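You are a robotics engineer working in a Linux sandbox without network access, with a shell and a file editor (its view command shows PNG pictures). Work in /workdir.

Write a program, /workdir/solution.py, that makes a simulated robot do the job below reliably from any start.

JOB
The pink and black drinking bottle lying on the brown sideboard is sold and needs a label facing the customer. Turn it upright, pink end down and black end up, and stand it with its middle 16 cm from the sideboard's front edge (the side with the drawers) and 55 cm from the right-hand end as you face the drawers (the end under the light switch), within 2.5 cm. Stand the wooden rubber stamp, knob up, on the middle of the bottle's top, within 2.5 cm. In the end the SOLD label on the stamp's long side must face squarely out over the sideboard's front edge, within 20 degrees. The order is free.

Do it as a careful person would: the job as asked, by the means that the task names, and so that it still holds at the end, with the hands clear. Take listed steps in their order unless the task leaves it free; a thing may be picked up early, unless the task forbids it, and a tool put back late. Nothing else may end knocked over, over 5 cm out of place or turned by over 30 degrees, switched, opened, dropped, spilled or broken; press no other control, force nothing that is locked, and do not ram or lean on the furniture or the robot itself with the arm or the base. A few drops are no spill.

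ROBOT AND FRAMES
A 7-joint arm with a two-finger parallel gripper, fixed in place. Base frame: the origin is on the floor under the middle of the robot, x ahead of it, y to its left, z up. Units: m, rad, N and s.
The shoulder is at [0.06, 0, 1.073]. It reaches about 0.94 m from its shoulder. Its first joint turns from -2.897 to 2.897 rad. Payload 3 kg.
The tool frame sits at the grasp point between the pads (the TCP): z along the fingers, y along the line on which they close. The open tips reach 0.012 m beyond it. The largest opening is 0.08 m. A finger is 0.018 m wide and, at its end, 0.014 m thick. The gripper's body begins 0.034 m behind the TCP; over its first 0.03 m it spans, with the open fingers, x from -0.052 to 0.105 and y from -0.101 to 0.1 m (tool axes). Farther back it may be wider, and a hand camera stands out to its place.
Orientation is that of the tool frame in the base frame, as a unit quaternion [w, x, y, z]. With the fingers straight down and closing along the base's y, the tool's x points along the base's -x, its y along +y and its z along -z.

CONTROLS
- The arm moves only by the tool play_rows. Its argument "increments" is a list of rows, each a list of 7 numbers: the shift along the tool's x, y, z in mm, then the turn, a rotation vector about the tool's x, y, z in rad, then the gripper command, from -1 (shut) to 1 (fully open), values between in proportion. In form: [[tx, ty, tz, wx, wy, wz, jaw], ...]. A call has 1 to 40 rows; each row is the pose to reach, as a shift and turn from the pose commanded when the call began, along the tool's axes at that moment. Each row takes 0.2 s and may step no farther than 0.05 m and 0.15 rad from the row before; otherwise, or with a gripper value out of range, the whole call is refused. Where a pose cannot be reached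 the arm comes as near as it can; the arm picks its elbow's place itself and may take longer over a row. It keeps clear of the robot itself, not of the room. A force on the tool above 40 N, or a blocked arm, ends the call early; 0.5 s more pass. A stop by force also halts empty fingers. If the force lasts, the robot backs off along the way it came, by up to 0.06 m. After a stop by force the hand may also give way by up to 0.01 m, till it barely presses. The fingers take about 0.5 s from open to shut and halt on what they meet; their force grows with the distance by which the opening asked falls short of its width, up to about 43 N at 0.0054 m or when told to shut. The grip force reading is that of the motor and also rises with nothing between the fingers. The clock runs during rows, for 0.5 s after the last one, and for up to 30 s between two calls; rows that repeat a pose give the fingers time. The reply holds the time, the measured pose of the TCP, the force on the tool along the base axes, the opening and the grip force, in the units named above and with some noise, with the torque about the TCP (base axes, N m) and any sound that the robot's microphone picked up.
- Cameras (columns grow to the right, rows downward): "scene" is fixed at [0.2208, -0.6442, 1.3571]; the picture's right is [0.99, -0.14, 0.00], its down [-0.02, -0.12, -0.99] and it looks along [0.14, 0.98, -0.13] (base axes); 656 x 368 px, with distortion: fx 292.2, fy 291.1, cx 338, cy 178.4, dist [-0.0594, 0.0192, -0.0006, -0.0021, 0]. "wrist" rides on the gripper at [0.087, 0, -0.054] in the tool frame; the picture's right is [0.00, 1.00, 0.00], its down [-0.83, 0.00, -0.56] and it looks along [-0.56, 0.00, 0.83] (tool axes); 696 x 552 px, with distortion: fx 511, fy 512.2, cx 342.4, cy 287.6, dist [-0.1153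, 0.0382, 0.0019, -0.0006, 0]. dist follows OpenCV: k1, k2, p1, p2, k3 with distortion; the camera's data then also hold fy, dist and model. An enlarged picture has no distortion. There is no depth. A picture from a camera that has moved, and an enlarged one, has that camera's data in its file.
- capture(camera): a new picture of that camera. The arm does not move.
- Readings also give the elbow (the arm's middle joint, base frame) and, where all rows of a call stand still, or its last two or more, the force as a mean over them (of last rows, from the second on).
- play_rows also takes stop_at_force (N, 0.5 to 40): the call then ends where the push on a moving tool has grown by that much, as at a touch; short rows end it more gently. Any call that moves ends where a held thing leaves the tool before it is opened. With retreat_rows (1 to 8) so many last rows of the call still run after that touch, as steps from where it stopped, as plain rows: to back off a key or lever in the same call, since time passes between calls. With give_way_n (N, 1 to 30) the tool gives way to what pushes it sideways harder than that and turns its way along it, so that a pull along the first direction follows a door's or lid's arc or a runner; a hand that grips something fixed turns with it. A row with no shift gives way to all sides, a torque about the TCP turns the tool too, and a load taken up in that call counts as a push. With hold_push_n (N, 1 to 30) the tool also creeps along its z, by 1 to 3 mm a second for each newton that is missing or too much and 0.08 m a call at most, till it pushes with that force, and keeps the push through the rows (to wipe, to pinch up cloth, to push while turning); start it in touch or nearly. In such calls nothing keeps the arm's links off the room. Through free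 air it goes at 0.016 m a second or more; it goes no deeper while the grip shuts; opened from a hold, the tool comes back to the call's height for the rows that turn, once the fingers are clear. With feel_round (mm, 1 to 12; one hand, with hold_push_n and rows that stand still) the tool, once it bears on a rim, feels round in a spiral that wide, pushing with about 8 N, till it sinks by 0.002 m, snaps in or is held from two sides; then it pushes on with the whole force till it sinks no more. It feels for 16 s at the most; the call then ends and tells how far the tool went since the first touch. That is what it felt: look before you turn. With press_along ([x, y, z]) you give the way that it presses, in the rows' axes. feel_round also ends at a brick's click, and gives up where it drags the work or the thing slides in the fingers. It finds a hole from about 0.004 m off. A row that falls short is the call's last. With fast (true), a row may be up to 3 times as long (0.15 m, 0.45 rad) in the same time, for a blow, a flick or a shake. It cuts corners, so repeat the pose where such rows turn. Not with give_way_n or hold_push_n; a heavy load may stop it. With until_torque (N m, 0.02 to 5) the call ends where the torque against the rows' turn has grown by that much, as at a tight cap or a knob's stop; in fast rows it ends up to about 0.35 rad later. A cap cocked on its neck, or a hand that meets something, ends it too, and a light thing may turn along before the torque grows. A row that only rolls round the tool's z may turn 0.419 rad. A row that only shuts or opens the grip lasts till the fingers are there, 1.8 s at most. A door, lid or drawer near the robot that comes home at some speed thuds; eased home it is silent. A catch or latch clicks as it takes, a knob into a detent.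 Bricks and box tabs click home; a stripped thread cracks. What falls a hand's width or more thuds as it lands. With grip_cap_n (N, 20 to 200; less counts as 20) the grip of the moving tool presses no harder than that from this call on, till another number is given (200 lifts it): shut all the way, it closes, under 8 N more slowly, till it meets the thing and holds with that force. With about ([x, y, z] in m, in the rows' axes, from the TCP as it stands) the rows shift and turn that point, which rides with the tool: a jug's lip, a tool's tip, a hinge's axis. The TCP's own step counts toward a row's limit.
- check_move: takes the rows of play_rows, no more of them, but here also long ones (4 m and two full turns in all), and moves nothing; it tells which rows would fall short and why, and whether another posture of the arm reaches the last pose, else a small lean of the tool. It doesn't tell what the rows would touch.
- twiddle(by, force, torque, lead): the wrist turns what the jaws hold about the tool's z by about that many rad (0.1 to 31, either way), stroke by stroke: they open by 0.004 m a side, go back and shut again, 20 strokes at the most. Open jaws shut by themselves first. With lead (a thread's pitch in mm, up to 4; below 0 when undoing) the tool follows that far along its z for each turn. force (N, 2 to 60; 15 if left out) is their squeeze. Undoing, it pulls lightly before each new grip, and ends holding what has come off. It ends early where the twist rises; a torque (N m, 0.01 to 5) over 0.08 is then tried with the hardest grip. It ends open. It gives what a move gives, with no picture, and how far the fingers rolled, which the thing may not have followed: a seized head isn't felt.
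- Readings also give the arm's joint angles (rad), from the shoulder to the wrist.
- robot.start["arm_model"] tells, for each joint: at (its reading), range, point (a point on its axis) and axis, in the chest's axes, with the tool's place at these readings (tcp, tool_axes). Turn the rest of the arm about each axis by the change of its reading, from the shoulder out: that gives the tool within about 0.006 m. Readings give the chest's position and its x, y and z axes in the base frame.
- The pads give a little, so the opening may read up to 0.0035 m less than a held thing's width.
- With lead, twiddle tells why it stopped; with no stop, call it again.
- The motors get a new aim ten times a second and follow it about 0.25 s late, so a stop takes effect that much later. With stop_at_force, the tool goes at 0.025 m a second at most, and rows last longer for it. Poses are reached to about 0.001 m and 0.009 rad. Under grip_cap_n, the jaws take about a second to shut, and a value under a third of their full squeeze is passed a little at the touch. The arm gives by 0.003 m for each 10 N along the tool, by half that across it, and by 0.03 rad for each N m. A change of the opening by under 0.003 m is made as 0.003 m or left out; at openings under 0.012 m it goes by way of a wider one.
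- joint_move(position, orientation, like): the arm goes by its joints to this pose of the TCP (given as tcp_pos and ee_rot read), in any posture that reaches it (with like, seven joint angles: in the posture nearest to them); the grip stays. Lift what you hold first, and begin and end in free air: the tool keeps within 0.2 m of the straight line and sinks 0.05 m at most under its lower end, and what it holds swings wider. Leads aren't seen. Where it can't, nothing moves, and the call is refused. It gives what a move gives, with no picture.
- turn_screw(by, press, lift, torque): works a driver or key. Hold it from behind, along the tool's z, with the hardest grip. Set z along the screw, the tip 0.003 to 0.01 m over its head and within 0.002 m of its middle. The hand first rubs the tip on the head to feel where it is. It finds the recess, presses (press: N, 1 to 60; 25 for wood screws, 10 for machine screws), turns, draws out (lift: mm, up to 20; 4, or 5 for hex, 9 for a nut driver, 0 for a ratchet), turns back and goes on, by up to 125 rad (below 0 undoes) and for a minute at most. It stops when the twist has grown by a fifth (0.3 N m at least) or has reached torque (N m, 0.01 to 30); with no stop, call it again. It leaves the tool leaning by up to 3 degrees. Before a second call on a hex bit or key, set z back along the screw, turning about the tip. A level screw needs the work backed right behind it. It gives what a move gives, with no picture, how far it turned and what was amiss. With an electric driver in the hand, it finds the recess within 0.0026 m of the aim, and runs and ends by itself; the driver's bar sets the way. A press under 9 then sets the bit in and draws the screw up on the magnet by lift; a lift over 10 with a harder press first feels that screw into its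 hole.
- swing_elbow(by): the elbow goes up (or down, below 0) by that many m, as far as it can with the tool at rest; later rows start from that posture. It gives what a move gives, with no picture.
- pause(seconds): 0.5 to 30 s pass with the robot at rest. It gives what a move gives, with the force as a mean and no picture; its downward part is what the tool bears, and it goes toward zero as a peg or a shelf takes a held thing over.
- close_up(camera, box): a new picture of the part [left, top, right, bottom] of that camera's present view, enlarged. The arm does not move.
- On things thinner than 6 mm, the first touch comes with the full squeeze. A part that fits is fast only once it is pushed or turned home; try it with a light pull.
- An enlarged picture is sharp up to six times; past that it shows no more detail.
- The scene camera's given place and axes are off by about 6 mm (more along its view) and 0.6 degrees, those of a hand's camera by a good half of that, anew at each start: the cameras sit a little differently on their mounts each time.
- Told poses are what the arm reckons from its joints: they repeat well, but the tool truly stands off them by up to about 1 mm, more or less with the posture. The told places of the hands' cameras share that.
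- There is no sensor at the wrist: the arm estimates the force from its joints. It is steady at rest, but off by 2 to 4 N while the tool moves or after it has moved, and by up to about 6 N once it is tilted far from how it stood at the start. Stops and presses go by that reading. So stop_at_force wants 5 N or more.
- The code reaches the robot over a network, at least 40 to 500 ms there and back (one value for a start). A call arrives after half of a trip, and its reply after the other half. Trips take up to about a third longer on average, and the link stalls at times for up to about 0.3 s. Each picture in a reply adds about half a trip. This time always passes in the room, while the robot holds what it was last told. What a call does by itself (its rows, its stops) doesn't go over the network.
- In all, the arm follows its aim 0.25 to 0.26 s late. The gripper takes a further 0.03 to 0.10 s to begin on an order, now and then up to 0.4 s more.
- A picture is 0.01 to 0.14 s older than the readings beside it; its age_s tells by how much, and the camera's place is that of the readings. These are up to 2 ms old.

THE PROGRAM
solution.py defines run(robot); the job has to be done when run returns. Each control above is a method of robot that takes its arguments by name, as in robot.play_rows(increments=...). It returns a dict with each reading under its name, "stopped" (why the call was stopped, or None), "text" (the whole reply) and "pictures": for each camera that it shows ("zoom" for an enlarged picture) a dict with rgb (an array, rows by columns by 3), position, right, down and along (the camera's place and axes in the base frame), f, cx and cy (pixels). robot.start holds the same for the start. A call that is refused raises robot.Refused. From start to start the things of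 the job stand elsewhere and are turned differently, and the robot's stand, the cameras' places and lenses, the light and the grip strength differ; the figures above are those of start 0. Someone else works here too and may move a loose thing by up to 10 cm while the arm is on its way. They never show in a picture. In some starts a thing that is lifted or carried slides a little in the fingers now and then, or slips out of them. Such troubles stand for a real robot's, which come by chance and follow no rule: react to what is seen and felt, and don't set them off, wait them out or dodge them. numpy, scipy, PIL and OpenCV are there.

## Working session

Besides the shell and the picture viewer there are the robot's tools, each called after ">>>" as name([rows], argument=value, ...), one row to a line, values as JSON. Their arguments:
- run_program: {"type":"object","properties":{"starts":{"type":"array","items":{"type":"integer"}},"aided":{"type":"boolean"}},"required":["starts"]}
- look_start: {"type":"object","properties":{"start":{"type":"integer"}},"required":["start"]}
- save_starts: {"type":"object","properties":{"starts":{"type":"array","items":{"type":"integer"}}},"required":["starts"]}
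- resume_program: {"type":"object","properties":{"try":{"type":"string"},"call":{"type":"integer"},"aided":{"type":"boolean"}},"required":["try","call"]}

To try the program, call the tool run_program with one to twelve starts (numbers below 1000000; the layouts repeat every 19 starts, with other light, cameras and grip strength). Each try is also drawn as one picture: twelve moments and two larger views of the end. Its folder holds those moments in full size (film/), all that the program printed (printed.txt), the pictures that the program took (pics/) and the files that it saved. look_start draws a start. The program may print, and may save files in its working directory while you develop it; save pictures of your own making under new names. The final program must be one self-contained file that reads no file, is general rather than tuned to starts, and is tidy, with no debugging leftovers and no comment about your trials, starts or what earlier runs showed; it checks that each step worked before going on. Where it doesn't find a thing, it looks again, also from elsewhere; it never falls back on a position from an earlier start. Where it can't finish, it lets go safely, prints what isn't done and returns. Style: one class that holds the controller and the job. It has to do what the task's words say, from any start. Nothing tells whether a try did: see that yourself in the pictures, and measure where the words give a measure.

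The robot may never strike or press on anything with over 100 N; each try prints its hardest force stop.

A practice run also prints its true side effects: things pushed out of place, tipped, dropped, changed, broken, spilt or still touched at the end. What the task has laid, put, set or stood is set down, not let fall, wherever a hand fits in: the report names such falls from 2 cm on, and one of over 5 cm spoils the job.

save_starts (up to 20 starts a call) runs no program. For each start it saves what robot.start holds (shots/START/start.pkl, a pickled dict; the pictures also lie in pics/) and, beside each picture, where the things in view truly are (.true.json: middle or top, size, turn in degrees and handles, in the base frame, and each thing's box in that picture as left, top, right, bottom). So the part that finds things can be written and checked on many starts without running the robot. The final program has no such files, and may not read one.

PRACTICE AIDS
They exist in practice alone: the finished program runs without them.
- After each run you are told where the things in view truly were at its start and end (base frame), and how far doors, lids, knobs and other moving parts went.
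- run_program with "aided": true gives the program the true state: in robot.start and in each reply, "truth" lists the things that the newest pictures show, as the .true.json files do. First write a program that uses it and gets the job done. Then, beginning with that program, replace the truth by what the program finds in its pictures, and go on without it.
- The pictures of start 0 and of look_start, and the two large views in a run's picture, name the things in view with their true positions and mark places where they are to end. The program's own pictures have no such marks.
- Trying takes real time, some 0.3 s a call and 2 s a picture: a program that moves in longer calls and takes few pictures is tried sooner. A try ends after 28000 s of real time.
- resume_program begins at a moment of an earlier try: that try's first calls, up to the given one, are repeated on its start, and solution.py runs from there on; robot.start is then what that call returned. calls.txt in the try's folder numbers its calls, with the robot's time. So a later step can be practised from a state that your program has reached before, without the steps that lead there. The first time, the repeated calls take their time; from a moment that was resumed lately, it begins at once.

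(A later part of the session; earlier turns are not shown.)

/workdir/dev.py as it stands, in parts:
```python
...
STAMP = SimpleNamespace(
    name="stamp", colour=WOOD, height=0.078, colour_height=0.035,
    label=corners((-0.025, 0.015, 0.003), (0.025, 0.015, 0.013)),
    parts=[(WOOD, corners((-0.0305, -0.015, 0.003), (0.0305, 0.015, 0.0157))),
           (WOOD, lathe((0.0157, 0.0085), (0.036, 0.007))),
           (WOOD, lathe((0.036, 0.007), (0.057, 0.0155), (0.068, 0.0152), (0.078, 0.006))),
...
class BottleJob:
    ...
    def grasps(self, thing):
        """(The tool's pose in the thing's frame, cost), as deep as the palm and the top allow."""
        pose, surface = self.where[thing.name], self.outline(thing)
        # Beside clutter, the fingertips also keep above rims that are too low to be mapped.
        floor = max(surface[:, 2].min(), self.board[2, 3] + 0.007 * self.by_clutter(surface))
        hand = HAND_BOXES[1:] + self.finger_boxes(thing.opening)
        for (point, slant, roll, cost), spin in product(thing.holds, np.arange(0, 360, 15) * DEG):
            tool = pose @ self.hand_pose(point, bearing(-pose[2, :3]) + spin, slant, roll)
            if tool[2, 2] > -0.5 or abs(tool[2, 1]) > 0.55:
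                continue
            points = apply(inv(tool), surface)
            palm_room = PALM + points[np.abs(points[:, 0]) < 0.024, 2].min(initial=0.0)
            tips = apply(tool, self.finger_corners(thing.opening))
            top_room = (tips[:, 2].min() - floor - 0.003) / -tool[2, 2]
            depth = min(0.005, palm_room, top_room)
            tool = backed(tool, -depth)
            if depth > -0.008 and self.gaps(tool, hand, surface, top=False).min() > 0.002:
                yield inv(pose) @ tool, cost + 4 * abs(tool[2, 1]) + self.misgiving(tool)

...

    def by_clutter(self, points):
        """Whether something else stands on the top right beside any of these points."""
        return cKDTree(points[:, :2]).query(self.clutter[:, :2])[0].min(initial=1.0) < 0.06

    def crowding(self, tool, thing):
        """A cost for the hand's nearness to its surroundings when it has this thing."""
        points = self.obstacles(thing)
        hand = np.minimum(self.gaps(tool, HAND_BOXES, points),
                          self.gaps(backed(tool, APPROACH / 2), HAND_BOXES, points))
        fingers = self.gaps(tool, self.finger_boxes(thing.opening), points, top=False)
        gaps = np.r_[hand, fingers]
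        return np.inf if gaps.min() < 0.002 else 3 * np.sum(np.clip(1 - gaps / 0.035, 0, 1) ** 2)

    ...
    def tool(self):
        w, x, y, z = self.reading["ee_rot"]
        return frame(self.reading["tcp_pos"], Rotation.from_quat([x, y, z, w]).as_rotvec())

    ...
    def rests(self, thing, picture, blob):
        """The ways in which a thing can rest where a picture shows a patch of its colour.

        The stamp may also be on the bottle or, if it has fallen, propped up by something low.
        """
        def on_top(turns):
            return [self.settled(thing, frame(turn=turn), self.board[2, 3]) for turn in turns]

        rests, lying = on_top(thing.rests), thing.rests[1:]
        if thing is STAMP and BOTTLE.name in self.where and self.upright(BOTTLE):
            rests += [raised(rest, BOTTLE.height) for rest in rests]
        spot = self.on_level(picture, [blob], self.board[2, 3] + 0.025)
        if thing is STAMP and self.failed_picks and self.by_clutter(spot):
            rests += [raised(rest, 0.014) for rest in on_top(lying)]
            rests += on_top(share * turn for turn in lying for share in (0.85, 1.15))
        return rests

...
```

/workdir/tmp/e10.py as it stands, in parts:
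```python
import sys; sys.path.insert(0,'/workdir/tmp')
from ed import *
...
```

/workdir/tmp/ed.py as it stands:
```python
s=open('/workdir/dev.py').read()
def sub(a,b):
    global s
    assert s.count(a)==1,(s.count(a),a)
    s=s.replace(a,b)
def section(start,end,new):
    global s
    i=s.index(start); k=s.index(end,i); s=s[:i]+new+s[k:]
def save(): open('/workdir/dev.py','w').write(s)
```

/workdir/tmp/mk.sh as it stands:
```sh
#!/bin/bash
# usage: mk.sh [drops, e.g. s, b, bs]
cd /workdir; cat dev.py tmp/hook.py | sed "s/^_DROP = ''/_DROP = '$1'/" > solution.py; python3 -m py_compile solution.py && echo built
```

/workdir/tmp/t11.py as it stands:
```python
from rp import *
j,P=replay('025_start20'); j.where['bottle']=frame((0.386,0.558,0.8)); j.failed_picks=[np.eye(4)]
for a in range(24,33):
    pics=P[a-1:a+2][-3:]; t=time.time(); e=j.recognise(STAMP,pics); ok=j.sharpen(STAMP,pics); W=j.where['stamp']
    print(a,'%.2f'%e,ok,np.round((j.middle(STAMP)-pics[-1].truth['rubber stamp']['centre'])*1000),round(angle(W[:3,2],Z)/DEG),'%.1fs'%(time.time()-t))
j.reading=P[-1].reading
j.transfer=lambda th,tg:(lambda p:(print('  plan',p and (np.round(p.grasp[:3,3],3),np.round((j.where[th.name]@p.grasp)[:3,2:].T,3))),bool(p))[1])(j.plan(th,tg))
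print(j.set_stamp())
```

>>> run_program(starts=[20,46,48,2,50,51,52,53,55,57], aided=true)

```text
start 20: the program ran to its end; ended at 535 s after 336 calls; force stops 0; side effects: stamp tipped; stamp on the floor; stamp was dropped, not set down; picture: runs/026_start20/film.png
truly, at the start (base frame, m): child flask middle [0.244, 0.711, 0.836], turned 135.0 degrees; sideboard top top [0.351, 0.676, 0.8], turned -45.0 degrees; rubber stamp middle [0.568, 0.245, 0.839], turned -115.0 degrees; tall stick tin middle [0.686, 0.191, 0.895], turned 135.0 degrees; ink pad middle [0.608, 0.452, 0.808], turned -45.0 degrees
truly, at the end (base frame, m): child flask middle [0.387, 0.558, 0.875], turned 126.0 degrees; sideboard top top [0.351, 0.676, 0.8], turned -45.0 degrees; rubber stamp middle [0.517, -0.278, 0.016], turned -134.0 degrees
truly, parts that move: radio tuning knob turns from 0 (shut) to 270 (open) degrees: 0 at the start, 0 to 0 on the way, 0 at the end; radio volume knob turns from 0 (shut) to 270 (open) degrees: 0 at the start, 0 to 0 on the way, 0 at the end; top sideboard drawer slides from 0 (shut) to 328 (open) mm: 0 at the start, 0 to 0 on the way, 0 at the end; right sideboard door turns from 0 (shut) to 108 (open) degrees: 0 at the start, 0 to 0 on the way, 0 at the end; rechargeable desk fan vanes turns from 0 (shut) to 180 (open) degrees: 0 at the start, 0 to 0 on the way, 0 at the end; second socket switch turns from -7 (shut) to 7 (open) degrees: 7 at the start, 7 to 7 on the way, 7 at the end; socket switch turns from -7 (shut) to 7 (open) degrees: -7 at the start, -7 to -7 on the way, -7 at the end; rechargeable desk fan speed dial turns from 0 (shut) to 120 (open) degrees: 0 at the start, 0 to 0 on the way,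 0 at the end
Not done: the stamp does not stand on the bottle with its label to the front (the stamp cannot be made out).

start 46: the program ran to its end; ended at 570 s after 411 calls; force stops 0; side effects: stamp tipped; picture: runs/026_start46/film.png
truly, at the start (base frame, m): child flask middle [0.35, 0.746, 0.836], turned 135.0 degrees; sideboard top top [0.457, 0.711, 0.8], turned -45.0 degrees; rubber stamp middle [0.613, 0.325, 0.839], turned -115.0 degrees
truly, at the end (base frame, m): child flask middle [0.49, 0.596, 0.875], turned 111.0 degrees; sideboard top top [0.457, 0.711, 0.8], turned -45.0 degrees; rubber stamp middle [0.583, 0.432, 0.816], turned 129.0 degrees
truly, parts that move: light switch rocker turns from -7 (shut) to 7 (open) degrees: 7 at the start, 7 to 7 on the way, 7 at the end; second light switch rocker turns from -7 (shut) to 7 (open) degrees: 7 at the start, 7 to 7 on the way, 7 at the end; third light switch rocker turns from -7 (shut) to 7 (open) degrees: 7 at the start, 7 to 7 on the way, 7 at the end; radio tuning knob turns from 0 (shut) to 270 (open) degrees: 0 at the start, 0 to 0 on the way, 0 at the end; radio volume knob turns from 0 (shut) to 270 (open) degrees: 0 at the start, 0 to 0 on the way, 0 at the end; top sideboard drawer slides from 0 (shut) to 328 (open) mm: 0 at the start, 0 to 0 on the way, 0 at the end; second socket switch turns from -7 (shut) to 7 (open) degrees: 7 at the start, 7 to 7 on the way, 7 at the end; socket switch turns from -7 (shut) to 7 (open) degrees: -7 at the start, -7 to -7 on the way, -7 at the end
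Not done: the stamp does not stand on the bottle with its label to the front (too many attempts).

start 48: the program ran to its end; ended at 697 s after 450 calls; force stops 0; side effects: stamp tipped; picture: runs/026_start48/film.png
truly, at the start (base frame, m): child flask middle [0.279, 0.746, 0.836], turned 135.0 degrees; sideboard top top [0.386, 0.711, 0.8], turned -45.0 degrees; rubber stamp middle [0.496, 0.465, 0.839], turned -115.0 degrees; ink pad middle [0.643, 0.488, 0.808], turned -45.0 degrees
truly, at the end (base frame, m): child flask middle [0.247, 0.7, 0.875], turned -113.0 degrees; sideboard top top [0.386, 0.711, 0.8], turned -45.0 degrees; rubber stamp middle [0.501, 0.446, 0.823], turned -134.0 degrees
truly, parts that move: light switch rocker turns from -7 (shut) to 7 (open) degrees: 7 at the start, 7 to 7 on the way, 7 at the end; second light switch rocker turns from -7 (shut) to 7 (open) degrees: 7 at the start, 7 to 7 on the way, 7 at the end; third light switch rocker turns from -7 (shut) to 7 (open) degrees: 7 at the start, 7 to 7 on the way, 7 at the end; radio tuning knob turns from 0 (shut) to 270 (open) degrees: 0 at the start, 0 to 0 on the way, 0 at the end; radio volume knob turns from 0 (shut) to 270 (open) degrees: 0 at the start, 0 to 0 on the way, 0 at the end; top sideboard drawer slides from 0 (shut) to 328 (open) mm: 0 at the start, 0 to 0 on the way, 0 at the end; rechargeable desk fan vanes turns from 0 (shut) to 180 (open) degrees: 0 at the start, 0 to 0 on the way, 0 at the end; right sideboard door turns from 0 (shut) to 108 (open) degrees: 0 at the start, 0 to 0 on the way, 0 at the end
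Not done: the bottle does not stand at its place; the stamp does not stand on the bottle with its label to the front (too many attempts).

start 2: the program ran to its end; ended at 643 s after 400 calls; force stops 0; side effects: stamp tipped; picture: runs/026_start2/film.png
truly, at the start (base frame, m): child flask middle [0.385, 0.711, 0.836], turned 135.0 degrees; sideboard top top [0.492, 0.676, 0.8], turned -45.0 degrees; rubber stamp middle [0.569, 0.481, 0.839], turned -115.0 degrees
truly, at the end (base frame, m): child flask middle [0.527, 0.559, 0.875], turned 81.0 degrees; sideboard top top [0.492, 0.676, 0.8], turned -45.0 degrees; rubber stamp middle [0.621, 0.396, 0.816], turned 125.0 degrees
truly, parts that move: rechargeable desk fan speed dial turns from 0 (shut) to 120 (open) degrees: 0 at the start, 0 to 0 on the way, 0 at the end; rechargeable desk fan vanes turns from 0 (shut) to 180 (open) degrees: 0 at the start, 0 to 0 on the way, 0 at the end; radio tuning knob turns from 0 (shut) to 270 (open) degrees: 0 at the start, 0 to 0 on the way, 0 at the end; radio volume knob turns from 0 (shut) to 270 (open) degrees: 0 at the start, 0 to 0 on the way, 0 at the end; top sideboard drawer slides from 0 (shut) to 328 (open) mm: 0 at the start, 0 to 0 on the way, 0 at the end; right sideboard door turns from 0 (shut) to 108 (open) degrees: 0 at the start, 0 to 0 on the way, 0 at the end
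Not done: the stamp does not stand on the bottle with its label to the front (too many attempts).

start 50: the program ran to its end; ended at 589 s after 391 calls; force stops 0; side effects: stamp tipped; picture: runs/026_start50/film.png
truly, at the start (base frame, m): child flask middle [0.315, 0.64, 0.836], turned 135.0 degrees; sideboard top top [0.421, 0.605, 0.8], turned -45.0 degrees; rubber stamp middle [0.625, 0.491, 0.839], turned -115.0 degrees
truly, at the end (base frame, m): child flask middle [0.458, 0.491, 0.875], turned 111.0 degrees; sideboard top top [0.421, 0.605, 0.8], turned -45.0 degrees; rubber stamp middle [0.593, 0.283, 0.816], turned 118.0 degrees
truly, parts that move: light switch rocker turns from -7 (shut) to 7 (open) degrees: 7 at the start, 7 to 7 on the way, 7 at the end; second light switch rocker turns from -7 (shut) to 7 (open) degrees: 7 at the start, 7 to 7 on the way, 7 at the end; third light switch rocker turns from -7 (shut) to 7 (open) degrees: 7 at the start, 7 to 7 on the way, 7 at the end; radio tuning knob turns from 0 (shut) to 270 (open) degrees: 0 at the start, 0 to 0 on the way, 0 at the end; radio volume knob turns from 0 (shut) to 270 (open) degrees: 0 at the start, 0 to 0 on the way, 0 at the end; top sideboard drawer slides from 0 (shut) to 328 (open) mm: 0 at the start, 0 to 0 on the way, 0 at the end; rechargeable desk fan speed dial turns from 0 (shut) to 120 (open) degrees: 0 at the start, 0 to 0 on the way, 0 at the end; rechargeable desk fan vanes turns from 0 (shut) to 180 (open) degrees: 0 at the start, 0 to 0 on the way, 0 at the end
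Not done: the stamp does not stand on the bottle with its label to the front (too many attempts).

start 51: the program ran to its end; ended at 192 s after 137 calls; force stops 0; side effects: none; picture: runs/026_start51/film.png
truly, at the start (base frame, m): child flask middle [0.279, 0.746, 0.836], turned 135.0 degrees; sideboard top top [0.386, 0.711, 0.8], turned -45.0 degrees; rubber stamp middle [0.492, 0.434, 0.839], turned -115.0 degrees
truly, at the end (base frame, m): child flask middle [0.42, 0.595, 0.875], turned 126.0 degrees; sideboard top top [0.386, 0.711, 0.8], turned -45.0 degrees; rubber stamp middle [0.421, 0.597, 0.989], turned -45.0 degrees
truly, parts that move: light switch rocker turns from -7 (shut) to 7 (open) degrees: 7 at the start, 7 to 7 on the way, 7 at the end; second light switch rocker turns from -7 (shut) to 7 (open) degrees: 7 at the start, 7 to 7 on the way, 7 at the end; third light switch rocker turns from -7 (shut) to 7 (open) degrees: 7 at the start, 7 to 7 on the way, 7 at the end; top sideboard drawer slides from 0 (shut) to 328 (open) mm: 0 at the start, 0 to 0 on the way, 0 at the end; rechargeable desk fan speed dial turns from 0 (shut) to 120 (open) degrees: 0 at the start, 0 to 0 on the way, 0 at the end; rechargeable desk fan vanes turns from 0 (shut) to 180 (open) degrees: 0 at the start, 0 to 0 on the way, 0 at the end; radio tuning knob turns from 0 (shut) to 270 (open) degrees: 0 at the start, 0 to 0 on the way, 0 at the end; radio volume knob turns from 0 (shut) to 270 (open) degrees: 0 at the start, 0 to 0 on the way, 0 at the end

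start 52: the program ran to its end; ended at 433 s after 327 calls; force stops 0; side effects: stamp tipped; stamp on the floor; stamp was dropped, not set down; picture: runs/026_start52/film.png
truly, at the start (base frame, m): child flask middle [0.315, 0.781, 0.836], turned 135.0 degrees; sideboard top top [0.421, 0.747, 0.8], turned -45.0 degrees; rubber stamp middle [0.698, 0.4, 0.839], turned -115.0 degrees
truly, at the end (base frame, m): child flask middle [0.455, 0.629, 0.875], turned 110.0 degrees; sideboard top top [0.421, 0.747, 0.8], turned -45.0 degrees
truly, parts that move: light switch rocker turns from -7 (shut) to 7 (open) degrees: 7 at the start, 7 to 7 on the way, 7 at the end; second light switch rocker turns from -7 (shut) to 7 (open) degrees: 7 at the start, 7 to 7 on the way, 7 at the end; third light switch rocker turns from -7 (shut) to 7 (open) degrees: 7 at the start, 7 to 7 on the way, 7 at the end; radio tuning knob turns from 0 (shut) to 270 (open) degrees: 0 at the start, 0 to 0 on the way, 0 at the end; radio volume knob turns from 0 (shut) to 270 (open) degrees: 0 at the start, 0 to 0 on the way, 0 at the end; top sideboard drawer slides from 0 (shut) to 328 (open) mm: 0 at the start, 0 to 0 on the way, 0 at the end; right sideboard door turns from 0 (shut) to 108 (open) degrees: 0 at the start, 0 to 0 on the way, 0 at the end; rechargeable desk fan vanes turns from 0 (shut) to 180 (open) degrees: 0 at the start, 0 to 0 on the way, 0 at the end
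Not done: the stamp does not stand on the bottle with its label to the front (the stamp cannot be made out).

start 53: the program ran to its end; ended at 260 s after 140 calls; force stops 0; side effects: none; picture: runs/026_start53/film.png
truly, at the start (base frame, m): child flask middle [0.385, 0.711, 0.836], turned 135.0 degrees; sideboard top top [0.492, 0.676, 0.8], turned -45.0 degrees; rubber stamp middle [0.537, 0.397, 0.839], turned -115.0 degrees
truly, at the end (base frame, m): child flask middle [0.528, 0.559, 0.875], turned 96.0 degrees; sideboard top top [0.492, 0.676, 0.8], turned -45.0 degrees; rubber stamp middle [0.531, 0.561, 0.989], turned -46.0 degrees
truly, parts that move: radio tuning knob turns from 0 (shut) to 270 (open) degrees: 0 at the start, 0 to 0 on the way, 0 at the end; radio volume knob turns from 0 (shut) to 270 (open) degrees: 0 at the start, 0 to 0 on the way, 0 at the end; top sideboard drawer slides from 0 (shut) to 328 (open) mm: 0 at the start, 0 to 0 on the way, 0 at the end

start 55: the program ran to its end; ended at 642 s after 385 calls; force stops 0; side effects: stamp tipped; picture: runs/026_start55/film.png
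truly, at the start (base frame, m): child flask middle [0.315, 0.711, 0.836], turned 135.0 degrees; sideboard top top [0.421, 0.676, 0.8], turned -45.0 degrees; rubber stamp middle [0.588, 0.334, 0.839], turned -115.0 degrees; ink pad middle [0.679, 0.452, 0.808], turned -45.0 degrees
truly, at the end (base frame, m): child flask middle [0.488, 0.598, 0.875], turned 94.0 degrees; sideboard top top [0.421, 0.676, 0.8], turned -45.0 degrees; rubber stamp middle [0.262, 0.729, 0.816], turned -14.0 degrees
truly, parts that move: light switch rocker turns from -7 (shut) to 7 (open) degrees: 7 at the start, 7 to 7 on the way, 7 at the end; second light switch rocker turns from -7 (shut) to 7 (open) degrees: 7 at the start, 7 to 7 on the way, 7 at the end; third light switch rocker turns from -7 (shut) to 7 (open) degrees: 7 at the start, 7 to 7 on the way, 7 at the end; radio tuning knob turns from 0 (shut) to 270 (open) degrees: 0 at the start, 0 to 0 on the way, 0 at the end; radio volume knob turns from 0 (shut) to 270 (open) degrees: 0 at the start, 0 to 0 on the way, 0 at the end; top sideboard drawer slides from 0 (shut) to 328 (open) mm: 0 at the start, 0 to 0 on the way, 0 at the end; rechargeable desk fan vanes turns from 0 (shut) to 180 (open) degrees: 0 at the start, 0 to 0 on the way, 0 at the end; right sideboard door turns from 0 (shut) to 108 (open) degrees: 0 at the start, 0 to 0 on the way, 0 at the end
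Not done: the bottle does not stand at its place; the stamp does not stand on the bottle with its label to the front (too many attempts).

start 57: the program ran to its end; ended at 316 s after 216 calls; force stops 0; side effects: none; picture: runs/026_start57/film.png
truly, at the start (base frame, m): child flask middle [0.35, 0.675, 0.836], turned 135.0 degrees; sideboard top top [0.457, 0.641, 0.8], turned -45.0 degrees; rubber stamp middle [0.734, 0.303, 0.839], turned -115.0 degrees; tall stick tin middle [0.792, 0.156, 0.895], turned 135.0 degrees
truly, at the end (base frame, m): child flask middle [0.491, 0.524, 0.875], turned 110.0 degrees; sideboard top top [0.457, 0.641, 0.8], turned -45.0 degrees; rubber stamp middle [0.49, 0.526, 0.989], turned -45.0 degrees
truly, parts that move: light switch rocker turns from -7 (shut) to 7 (open) degrees: 7 at the start, 7 to 7 on the way, 7 at the end; second light switch rocker turns from -7 (shut) to 7 (open) degrees: 7 at the start, 7 to 7 on the way, 7 at the end; third light switch rocker turns from -7 (shut) to 7 (open) degrees: 7 at the start, 7 to 7 on the way, 7 at the end; radio tuning knob turns from 0 (shut) to 270 (open) degrees: 0 at the start, 0 to 0 on the way, 0 at the end; radio volume knob turns from 0 (shut) to 270 (open) degrees: 0 at the start, 0 to 0 on the way, 0 at the end; top sideboard drawer slides from 0 (shut) to 328 (open) mm: 0 at the start, 0 to 0 on the way, 0 at the end; second socket switch turns from -7 (shut) to 7 (open) degrees: 7 at the start, 7 to 7 on the way, 7 at the end; rechargeable desk fan vanes turns from 0 (shut) to 180 (open) degrees: 0 at the start, 0 to 0 on the way, 0 at the end
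```

```bash
cd /workdir && cp tmp/dev_v6.py solution.py && python3 tmp/sum.py 026 | sed 's/REFUSED joint_move it found no way there/REF/g; s/B \[45[^)]*) \. \. //' | cut -c1-520
```

```text
2 L2 S [20/94>20/165] INJECT at [0.673 0.443 0.973] THUD LET_GO . . S NOPLAN REARRANGE S NOPLAN S NOPLAN S [30/-128>30/72] h(3,2,w30,0.96) . . S NOPLAN REARRANGE S NOPLAN S NOPLAN S [0/73>0/32] h(1,2,w31,0.99) . . S NOPLAN REARRANGE S NOPLAN S NOPLAN S [0/32>0/32] !still_there !pick LET_GO . . S NOPLAN REARRANGE S NOPLAN S NOPLAN S [0/124>0/165] STOP:the held thing left the tool; the commanded p !follow LET_GO . . S NOPLAN REARRANGE S NOPLAN S NOPLAN S [0/54>0/35] STOP:stopped in row 3: the held thing left the too 
20 L1 REF S [10/-25>10/45] INJECT at [0.554 0.294 0.904] THUD LET_GO . !rec !rec SEARCH !rec !rec !rec !travel REF REF REF !rec !rec SEARCH !rec !travel !rec REF REF REF !rec !rec SEARCH !rec !travel !rec REF REF REF !rec !rec SEARCH !rec !travel !rec REF REF REF !rec !rec SEARCH !rec !travel !rec REF REF REF LET_GO t535.2 lo 0.72 Not done: the stamp does not stand on the bottle with its label to the front (the stamp cannot be made out).
46 L8 S [0/80>0/150] INJECT at [0.622 0.49  1.025] THUD LET_GO . !rec S NOPLAN REARRANGE S NOPLAN S NOPLAN S [0/144>0/-110] h(2,1,w17,0.86) . . S NOPLAN REARRANGE S NOPLAN S NOPLAN S [0/-20>0/40] h(1,2,w30,0.97) . . S NOPLAN REARRANGE S NOPLAN S NOPLAN S [0/41>0/40] STOP:stopped in row 4: the held thing left the too !follow LET_GO . . S NOPLAN REARRANGE S NOPLAN S NOPLAN S [0/39>0/40] h(0,2,w30,0.97) . . . S NOPLAN REARRANGE S NOPLAN S NOPLAN S [0/-140>0/-140] h(2,1,w30,0.83) . . S NOPLAN REARRANGE S NOPLAN S NOPLA
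48 L10 REF S [0/140>0/-150] INJECT at [0.537 0.511 0.995] THUD LET_GO . . S NOPLAN REARRANGE S NOPLAN S NOPLAN S NOPLAN S NOPLAN REARRANGE B [0/104>0/-150] h(1,1,w72,0.77) . . REARRANGE S NOPLAN S NOPLAN S [16/93>16/-135] h(2,3,w30,0.97) . . REARRANGE S NOPLAN S NOPLAN S [26/-135>26/-135] h(2,1,w30,0.95) . . REARRANGE S NOPLAN S NOPLAN S [26/-135>26/-135] h(7,16,w30,0.94) . . REARRANGE S NOPLAN S NOPLAN S [26/-135>26/-135] h(6,11,w30,0.92) . . REARRANGE S NOPLAN S NOPLAN S [26/-135>26/-135] h(3,2,w30,0.95) . . REAR
50 L12 S [0/126>0/-165] INJECT at [0.593 0.493 0.973] THUD LET_GO . !rec S NOPLAN REARRANGE S NOPLAN S NOPLAN S NOPLAN S [0/-14>0/78] h(3,3,w16,0.97) . . S NOPLAN REARRANGE S NOPLAN S NOPLAN S [0/-11>0/28] h(1,2,w30,0.98) . . S NOPLAN REARRANGE S NOPLAN S NOPLAN S [0/30>0/28] h(0,2,w30,0.99) . . S NOPLAN REARRANGE S NOPLAN S NOPLAN S [0/29>0/28] h(1,2,w30,0.98) . . S NOPLAN REARRANGE S NOPLAN S NOPLAN S [0/29>0/28] h(1,4,w30,0.99) . . S NOPLAN REARRANGE S NOPLAN S NOPLAN S [0/29>0/28] h(1,1,w30,0.99) . . S NOPLAN R
51 L13 REF S [0/140>0/-150] INJECT at [0.532 0.512 0.904] LET_GO . . S [0/112>0/180] h(1,1,w27,0.98) . . t192.4 lo 0.8 
52 L14 S [0/-40>0/30] INJECT at [0.546 0.546 1.02 ] THUD THUD LET_GO . !rec !rec SEARCH !rec !rec !rec !rec !travel !travel REF !rec !rec SEARCH !rec !travel !rec REF REF !rec !rec SEARCH !rec !travel !rec REF REF !rec !rec SEARCH !rec !travel !rec REF REF !rec !rec SEARCH !rec !travel !rec REF REF LET_GO t432.9 lo 0.73 Not done: the stamp does not stand on the bottle with its label to the front (the stamp cannot be made out).
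53 L15 S [0/96>0/165] INJECT at [0.562 0.429 0.882] LET_GO . . S [0/140>0/-165] h(4,4,w24,0.99) . . t259.7 lo 0.71 
55 L17 S [0/34>0/105] INJECT at [0.504 0.486 1.026] THUD LET_GO . . S NOPLAN REARRANGE S NOPLAN S NOPLAN S [0/123>0/-16] h(2,2,w16,0.98) . . REARRANGE S NOPLAN S NOPLAN S [0/75>0/74] h(1,1,w30,0.99) . . REARRANGE S NOPLAN S NOPLAN S [0/75>0/74] h(0,2,w30,0.98) . . REARRANGE S NOPLAN S NOPLAN S [0/75>0/74] h(1,2,w30,0.99) . . REARRANGE S NOPLAN S NOPLAN S [0/75>0/74] h(1,2,w30,0.99) . . REARRANGE S NOPLAN S NOPLAN S [0/74>0/74] h(0,2,w30,0.99) . . REARRANGE S NOPLAN S NOPLAN S [0/76>0/74] h(0,1,w30,0.99) . . REARRAN
57 L0 S [0/-40>0/30] INJECT at [0.654 0.394 0.963] LET_GO . . . S NOPLAN REARRANGE S NOPLAN S NOPLAN S [16/49>16/34] h(7,8,w30,0.95) . . . S [26/38>80/135] h(1,2,w30,0.94) !still_there !set_down LET_GO . . . S [26/36>80/135] h(1,2,w30,0.93) . . t315.7 lo 0.0 
```

```bash
cd /workdir && cat > tmp/e11.py <<'EOF'
import sys; sys.path.insert(0,'/workdir/tmp')
from ed import *
sub('''        # Beside clutter, the fingertips also keep above rims that are too low to be mapped.
        floor = max(surface[:, 2].min(), self.board[2, 3] + 0.007 * self.by_clutter(surface))
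''','')
sub('''            top_room = (tips[:, 2].min() - floor - 0.003) / -tool[2, 2]
''','''            # Flat faces are pinched high up, or a low rim beside them would be caught as well.
            floor = self.board[2, 3] + 0.003 + 0.007 * abs(np.sin(roll))
            top_room = (tips[:, 2].min() - max(floor, surface[:, 2].min())) / -tool[2, 2]
''')
section('''
    def by_clutter(self''','''
    def crowding(self''','')
sub('''        if thing is STAMP and self.failed_picks and self.by_clutter(spot):
''','''        by_clutter = np.any(norm((self.clutter - spot)[:, :2], axis=1) < 0.06)
        if thing is STAMP and self.failed_picks and by_clutter:
''')
save()
EOF
python3 tmp/e11.py && python3 -m py_compile dev.py && awk 'length>100' dev.py; sed -n '/def grasps/,/def crowding/p' dev.py; cd tmp; timeout 400 python3 t11.py | tail -4; ./mk.sh s
```

```text
    def grasps(self, thing):
        """(The tool's pose in the thing's frame, cost), as deep as the palm and the top allow."""
        pose, surface = self.where[thing.name], self.outline(thing)
        hand = HAND_BOXES[1:] + self.finger_boxes(thing.opening)
        for (point, slant, roll, cost), spin in product(thing.holds, np.arange(0, 360, 15) * DEG):
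            tool = pose @ self.hand_pose(point, bearing(-pose[2, :3]) + spin, slant, roll)
            if tool[2, 2] > -0.5 or abs(tool[2, 1]) > 0.55:
                continue
            points = apply(inv(tool), surface)
            palm_room = PALM + points[np.abs(points[:, 0]) < 0.024, 2].min(initial=0.0)
            tips = apply(tool, self.finger_corners(thing.opening))
            # Flat faces are pinched high up, or a low rim beside them would be caught as well.
            floor = self.board[2, 3] + 0.003 + 0.007 * abs(np.sin(roll))
            top_room = (tips[:, 2].min() - max(floor, surface[:, 2].min())) / -tool[2, 2]
            depth = min(0.005, palm_room, top_room)
            tool = backed(tool, -depth)
            if depth > -0.008 and self.gaps(tool, hand, surface, top=False).min() > 0.002:
                yield inv(pose) @ tool, cost + 4 * abs(tool[2, 1]) + self.misgiving(tool)

    def misgiving(self, tool):
        """A cost for gripping in a way that has gone wrong; infinite where the hand was blocked."""
        def alike(pick):
            return norm(turn_of(inv(pick) @ tool)) < 0.4

        if any(alike(pick) and norm((pick - tool)[:3, 3]) < 0.015 for pick in self.blocked_picks):
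            return np.inf
        return 0.7 * sum(map(alike, self.failed_picks))

    def crowding(self, tool, thing):
  plan None
  plan (array([ 0.004, -0.002,  0.058]), array([[ 0.221, -0.473, -0.853],
       [ 0.596,  0.417,  0.834]]))
True
built
```

>>> run_program(starts=[46,48,2,50,55,57,58,60], aided=true)

```text
start 46: the program ran to its end; ended at 394 s after 276 calls; force stops 1, the hardest at 40 N; side effects: none; picture: runs/027_start46/film.png
truly, at the start (base frame, m): child flask middle [0.35, 0.746, 0.836], turned 135.0 degrees; sideboard top top [0.457, 0.711, 0.8], turned -45.0 degrees; rubber stamp middle [0.613, 0.325, 0.839], turned -115.0 degrees
truly, at the end (base frame, m): child flask middle [0.489, 0.59, 0.875], turned 82.0 degrees; sideboard top top [0.457, 0.711, 0.8], turned -45.0 degrees; rubber stamp middle [0.485, 0.586, 0.989], turned -46.0 degrees
truly, parts that move: light switch rocker turns from -7 (shut) to 7 (open) degrees: 7 at the start, 7 to 7 on the way, 7 at the end; second light switch rocker turns from -7 (shut) to 7 (open) degrees: 7 at the start, 7 to 7 on the way, 7 at the end; third light switch rocker turns from -7 (shut) to 7 (open) degrees: 7 at the start, 7 to 7 on the way, 7 at the end; radio tuning knob turns from 0 (shut) to 270 (open) degrees: 0 at the start, 0 to 0 on the way, 0 at the end; radio volume knob turns from 0 (shut) to 270 (open) degrees: 0 at the start, 0 to 0 on the way, 0 at the end; top sideboard drawer slides from 0 (shut) to 328 (open) mm: 0 at the start, 0 to 0 on the way, 0 at the end; second socket switch turns from -7 (shut) to 7 (open) degrees: 7 at the start, 7 to 7 on the way, 7 at the end; right sideboard door turns from 0 (shut) to 108 (open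) degrees: 0 at the start, 0 to 0 on the way, 0 at the end

start 48: the program ran to its end; ended at 390 s after 244 calls; force stops 0; side effects: none; picture: runs/027_start48/film.png
truly, at the start (base frame, m): child flask middle [0.279, 0.746, 0.836], turned 135.0 degrees; sideboard top top [0.386, 0.711, 0.8], turned -45.0 degrees; rubber stamp middle [0.496, 0.465, 0.839], turned -115.0 degrees; ink pad middle [0.643, 0.488, 0.808], turned -45.0 degrees
truly, at the end (base frame, m): child flask middle [0.421, 0.594, 0.875], turned 142.0 degrees; sideboard top top [0.386, 0.711, 0.8], turned -45.0 degrees; rubber stamp middle [0.422, 0.595, 0.989], turned -45.0 degrees
truly, parts that move: light switch rocker turns from -7 (shut) to 7 (open) degrees: 7 at the start, 7 to 7 on the way, 7 at the end; second light switch rocker turns from -7 (shut) to 7 (open) degrees: 7 at the start, 7 to 7 on the way, 7 at the end; third light switch rocker turns from -7 (shut) to 7 (open) degrees: 7 at the start, 7 to 7 on the way, 7 at the end; radio tuning knob turns from 0 (shut) to 270 (open) degrees: 0 at the start, 0 to 0 on the way, 0 at the end; radio volume knob turns from 0 (shut) to 270 (open) degrees: 0 at the start, 0 to 0 on the way, 0 at the end; top sideboard drawer slides from 0 (shut) to 328 (open) mm: 0 at the start, 0 to 0 on the way, 0 at the end; rechargeable desk fan vanes turns from 0 (shut) to 180 (open) degrees: 0 at the start, 0 to 0 on the way, 0 at the end; right sideboard door turns from 0 (shut) to 108 (open) degrees: 0 at the start, 0 to 0 on the way, 0 at the end

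start 2: the program ran to its end; ended at 344 s after 207 calls; force stops 0; side effects: none; picture: runs/027_start2/film.png
truly, at the start (base frame, m): child flask middle [0.385, 0.711, 0.836], turned 135.0 degrees; sideboard top top [0.492, 0.676, 0.8], turned -45.0 degrees; rubber stamp middle [0.569, 0.481, 0.839], turned -115.0 degrees
truly, at the end (base frame, m): child flask middle [0.527, 0.559, 0.875], turned 80.0 degrees; sideboard top top [0.492, 0.676, 0.8], turned -45.0 degrees; rubber stamp middle [0.526, 0.558, 0.989], turned -45.0 degrees
truly, parts that move: rechargeable desk fan speed dial turns from 0 (shut) to 120 (open) degrees: 0 at the start, 0 to 0 on the way, 0 at the end; rechargeable desk fan vanes turns from 0 (shut) to 180 (open) degrees: 0 at the start, 0 to 0 on the way, 0 at the end; radio tuning knob turns from 0 (shut) to 270 (open) degrees: 0 at the start, 0 to 0 on the way, 0 at the end; radio volume knob turns from 0 (shut) to 270 (open) degrees: 0 at the start, 0 to 0 on the way, 0 at the end; top sideboard drawer slides from 0 (shut) to 328 (open) mm: 0 at the start, 0 to 0 on the way, 0 at the end; right sideboard door turns from 0 (shut) to 108 (open) degrees: 0 at the start, 0 to 0 on the way, 0 at the end

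start 50: the program ran to its end; ended at 365 s after 234 calls; force stops 0; side effects: none; picture: runs/027_start50/film.png
truly, at the start (base frame, m): child flask middle [0.315, 0.64, 0.836], turned 135.0 degrees; sideboard top top [0.421, 0.605, 0.8], turned -45.0 degrees; rubber stamp middle [0.625, 0.491, 0.839], turned -115.0 degrees
truly, at the end (base frame, m): child flask middle [0.457, 0.488, 0.875], turned 112.0 degrees; sideboard top top [0.421, 0.605, 0.8], turned -45.0 degrees; rubber stamp middle [0.459, 0.491, 0.989], turned -45.0 degrees
truly, parts that move: light switch rocker turns from -7 (shut) to 7 (open) degrees: 7 at the start, 7 to 7 on the way, 7 at the end; second light switch rocker turns from -7 (shut) to 7 (open) degrees: 7 at the start, 7 to 7 on the way, 7 at the end; third light switch rocker turns from -7 (shut) to 7 (open) degrees: 7 at the start, 7 to 7 on the way, 7 at the end; radio tuning knob turns from 0 (shut) to 270 (open) degrees: 0 at the start, 0 to 0 on the way, 0 at the end; radio volume knob turns from 0 (shut) to 270 (open) degrees: 0 at the start, 0 to 0 on the way, 0 at the end; top sideboard drawer slides from 0 (shut) to 328 (open) mm: 0 at the start, 0 to 0 on the way, 0 at the end; rechargeable desk fan speed dial turns from 0 (shut) to 120 (open) degrees: 0 at the start, 0 to 0 on the way, 0 at the end; rechargeable desk fan vanes turns from 0 (shut) to 180 (open) degrees: 0 at the start, 0 to 0 on the way, 0 at the end

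start 55: the program ran to its end; ended at 314 s after 186 calls; force stops 0; side effects: none; picture: runs/027_start55/film.png
truly, at the start (base frame, m): child flask middle [0.315, 0.711, 0.836], turned 135.0 degrees; sideboard top top [0.421, 0.676, 0.8], turned -45.0 degrees; rubber stamp middle [0.588, 0.334, 0.839], turned -115.0 degrees; ink pad middle [0.679, 0.452, 0.808], turned -45.0 degrees
truly, at the end (base frame, m): child flask middle [0.459, 0.558, 0.875], turned 112.0 degrees; sideboard top top [0.421, 0.676, 0.8], turned -45.0 degrees; rubber stamp middle [0.46, 0.558, 0.989], turned -46.0 degrees
truly, parts that move: light switch rocker turns from -7 (shut) to 7 (open) degrees: 7 at the start, 7 to 7 on the way, 7 at the end; second light switch rocker turns from -7 (shut) to 7 (open) degrees: 7 at the start, 7 to 7 on the way, 7 at the end; third light switch rocker turns from -7 (shut) to 7 (open) degrees: 7 at the start, 7 to 7 on the way, 7 at the end; radio tuning knob turns from 0 (shut) to 270 (open) degrees: 0 at the start, 0 to 0 on the way, 0 at the end; radio volume knob turns from 0 (shut) to 270 (open) degrees: 0 at the start, 0 to 0 on the way, 0 at the end; top sideboard drawer slides from 0 (shut) to 328 (open) mm: 0 at the start, 0 to 0 on the way, 0 at the end; rechargeable desk fan vanes turns from 0 (shut) to 180 (open) degrees: 0 at the start, 0 to 0 on the way, 0 at the end; right sideboard door turns from 0 (shut) to 108 (open) degrees: 0 at the start, 0 to 0 on the way, 0 at the end

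start 57: the program ran to its end; ended at 358 s after 232 calls; force stops 0; side effects: stamp tipped; stamp was dropped, not set down; picture: runs/027_start57/film.png
truly, at the start (base frame, m): child flask middle [0.35, 0.675, 0.836], turned 135.0 degrees; sideboard top top [0.457, 0.641, 0.8], turned -45.0 degrees; rubber stamp middle [0.734, 0.303, 0.839], turned -115.0 degrees; tall stick tin middle [0.792, 0.156, 0.895], turned 135.0 degrees
truly, at the end (base frame, m): child flask middle [0.272, 0.671, 0.875], turned -137.0 degrees; sideboard top top [0.457, 0.641, 0.8], turned -45.0 degrees; rubber stamp middle [0.691, 0.571, 0.816], turned 14.0 degrees
truly, parts that move: light switch rocker turns from -7 (shut) to 7 (open) degrees: 7 at the start, 7 to 7 on the way, 7 at the end; second light switch rocker turns from -7 (shut) to 7 (open) degrees: 7 at the start, 7 to 7 on the way, 7 at the end; third light switch rocker turns from -7 (shut) to 7 (open) degrees: 7 at the start, 7 to 7 on the way, 7 at the end; radio tuning knob turns from 0 (shut) to 270 (open) degrees: 0 at the start, 0 to 0 on the way, 0 at the end; radio volume knob turns from 0 (shut) to 270 (open) degrees: 0 at the start, 0 to 0 on the way, 0 at the end; top sideboard drawer slides from 0 (shut) to 328 (open) mm: 0 at the start, 0 to 0 on the way, 0 at the end; second socket switch turns from -7 (shut) to 7 (open) degrees: 7 at the start, 7 to 7 on the way, 7 at the end; rechargeable desk fan vanes turns from 0 (shut) to 180 (open) degrees: 0 at the start, 0 to 0 on the way, 0 at the end
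Not done: the bottle does not stand at its place; the stamp does not stand on the bottle with its label to the front (there is no safe way to take hold of them).

start 58: the program ran to its end; ended at 321 s after 219 calls; force stops 0; side effects: none; picture: runs/027_start58/film.png
truly, at the start (base frame, m): child flask middle [0.244, 0.711, 0.836], turned 135.0 degrees; sideboard top top [0.351, 0.676, 0.8], turned -45.0 degrees; rubber stamp middle [0.568, 0.245, 0.839], turned -115.0 degrees; tall stick tin middle [0.686, 0.191, 0.895], turned 135.0 degrees; ink pad middle [0.608, 0.452, 0.808], turned -45.0 degrees
truly, at the end (base frame, m): child flask middle [0.386, 0.559, 0.875], turned 126.0 degrees; sideboard top top [0.351, 0.676, 0.8], turned -45.0 degrees; rubber stamp middle [0.386, 0.561, 0.989], turned -44.0 degrees
truly, parts that move: light switch rocker turns from -7 (shut) to 7 (open) degrees: 7 at the start, 7 to 7 on the way, 7 at the end; second light switch rocker turns from -7 (shut) to 7 (open) degrees: 7 at the start, 7 to 7 on the way, 7 at the end; third light switch rocker turns from -7 (shut) to 7 (open) degrees: 7 at the start, 7 to 7 on the way, 7 at the end; radio tuning knob turns from 0 (shut) to 270 (open) degrees: 0 at the start, 0 to 0 on the way, 0 at the end; radio volume knob turns from 0 (shut) to 270 (open) degrees: 0 at the start, 0 to 0 on the way, 0 at the end; second socket switch turns from -7 (shut) to 7 (open) degrees: 7 at the start, 7 to 7 on the way, 7 at the end; rechargeable desk fan vanes turns from 0 (shut) to 180 (open) degrees: 0 at the start, 0 to 0 on the way, 0 at the end; socket switch turns from -7 (shut) to 7 (open) degrees: -7 at the start, -7 to -7 on the way, -7 at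 the end

start 60: the program ran to its end; ended at 371 s after 222 calls; force stops 0; side effects: none; picture: runs/027_start60/film.png
truly, at the start (base frame, m): child flask middle [0.279, 0.675, 0.836], turned 135.0 degrees; sideboard top top [0.386, 0.641, 0.8], turned -45.0 degrees; rubber stamp middle [0.551, 0.466, 0.839], turned -115.0 degrees
truly, at the end (base frame, m): child flask middle [0.419, 0.524, 0.875], turned 111.0 degrees; sideboard top top [0.386, 0.641, 0.8], turned -45.0 degrees; rubber stamp middle [0.42, 0.525, 0.989], turned -46.0 degrees
truly, parts that move: light switch rocker turns from -7 (shut) to 7 (open) degrees: 7 at the start, 7 to 7 on the way, 7 at the end; second light switch rocker turns from -7 (shut) to 7 (open) degrees: 7 at the start, 7 to 7 on the way, 7 at the end; third light switch rocker turns from -7 (shut) to 7 (open) degrees: 7 at the start, 7 to 7 on the way, 7 at the end; top sideboard drawer slides from 0 (shut) to 328 (open) mm: 0 at the start, 0 to 0 on the way, 0 at the end; rechargeable desk fan vanes turns from 0 (shut) to 180 (open) degrees: 0 at the start, 0 to 0 on the way, 0 at the end; radio tuning knob turns from 0 (shut) to 270 (open) degrees: 0 at the start, 0 to 0 on the way, 0 at the end; radio volume knob turns from 0 (shut) to 270 (open) degrees: 0 at the start, 0 to 0 on the way, 0 at the end; rechargeable desk fan speed dial turns from 0 (shut) to 120 (open) degrees: 0 at the start, 0 to 0 on the way, 0 at the end
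```

```bash
cd /workdir && cp tmp/dev_v6.py solution.py && python3 tmp/sum.py 027 | sed 's/REFUSED joint_move it found no way there/REF/g; s/B \[45[^)]*) \. \. //; s/S NOPLAN/n/g' | cut -c1-420
```

```text
2 L2 S [20/94>20/165] INJECT at [0.672 0.442 0.971] THUD LET_GO . . n REARRANGE n n S [0/-30>0/15] h(11,16,w16,0.95) . . n REARRANGE S [20/14>70/-75] h(15,13,w29,0.97) . . S [0/74>0/-165] h(4,4,w25,0.99) . . t343.5 lo 0.77 
46 L8 B [35/-136>55/90] h(6,5,w71,0.96) . . . . . S [1/87>0/156] INJECT at [0.603 0.504 1.022] THUD LET_GO . . n REARRANGE n n S [17/81>17/-12] h(1,2,w17,0.93) . . . S [32/-100>58/45] !still_there !pick LET_GO . . . S [20/79>70/-135] h(2,7,w30,1.00) !still_there !set_down LET_GO . . . . . S [20/81>70/-135] STOP:stopped in row 1: the force on the tool passe h(2,4,w30,1.00) . . t394.2 lo 0.0 
48 L10 REF S [0/140>0/-150] INJECT at [0.535 0.512 0.995] THUD LET_GO . . n REARRANGE n n S [15/-7>15/44] h(0,4,w30,0.99) . . n REARRANGE S [20/45>70/-75] !still_there !pick LET_GO . . n REARRANGE n n S [15/47>15/36] h(3,4,w30,0.99) . . n REARRANGE S [20/38>70/165] STOP:the held thing left the tool; the commanded p !follow LET_GO . . S [0/-19>0/-135] h(1,1,w26,0.99) . . t389.8 lo 0.79 
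50 L12 S [0/-24>0/45] INJECT at [0.574 0.497 1.034] THUD LET_GO . . n REARRANGE n n n S [5/20>5/28] h(1,2,w30,0.98) . . S [32/-148>58/45] h(2,2,w30,0.83) !still_there !set_down LET_GO . . S [32/-148>58/45] h(1,2,w30,0.83) . . t365.1 lo 0.02 
55 L17 S [0/-25>0/45] INJECT at [0.574 0.473 1.024] THUD LET_GO . !rec . n REARRANGE n n S [0/-89>0/-96] h(1,1,w16,0.97) . . S [20/175>70/-135] !still_there !pick LET_GO . . S [45/-6>45/45] h(1,2,w30,0.83) . . t313.9 lo 0.67 
57 L0 S [0/-40>0/30] INJECT at [0.658 0.391 0.961] THUD LET_GO . !rec . n REARRANGE n n n n REARRANGE B [0/10>0/120] h(3,2,w71,0.96) . . REARRANGE n n n n REF REF . !rec REARRANGE n n n n REF REF . !rec REARRANGE n n n n LET_GO t357.6 lo 0.57 Not done: the bottle does not stand at its place; the stamp does not stand on the bottle with its label to the front (there is no safe way to take hold of them).
58 L1 S [10/-12>10/60] INJECT at [0.512 0.384 0.967] THUD LET_GO . . n REARRANGE n n S [15/104>15/-132] h(1,1,w30,0.90) . . S [20/41>70/-135] h(1,1,w30,0.99) !still_there !set_down LET_GO . . S [20/42>70/-135] h(1,3,w30,1.00) . . t320.8 lo 0.0 
60 L3 S [0/140>0/-150] INJECT at [0.54  0.476 0.947] LET_GO . . . . !rec SEARCH . n REARRANGE n n n S [10/58>10/39] h(1,1,w30,0.98) . . n REARRANGE S [20/39>70/-75] h(1,1,w30,1.00) . . S [0/74>0/-165] h(1,1,w27,0.98) . . t370.4 lo 0.8 
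```

```bash
cd /workdir && md5sum solution.py dev.py tmp/dev_v6.py && wc -l dev.py && ls runs | tail -15 && grep -n -i -B12 -A12 "force passed" runs/027_start46/log.txt | cut -c1-220 | head -80
```

```text
e40d71e166474ff518162446acb75ada  solution.py
8b63191d411980414166e9a07aa3e53d  dev.py
e40d71e166474ff518162446acb75ada  tmp/dev_v6.py
1239 dev.py
026_start48
026_start50
026_start51
026_start52
026_start53
026_start55
026_start57
027_start2
027_start46
027_start48
027_start50
027_start55
027_start57
027_start58
027_start60
```

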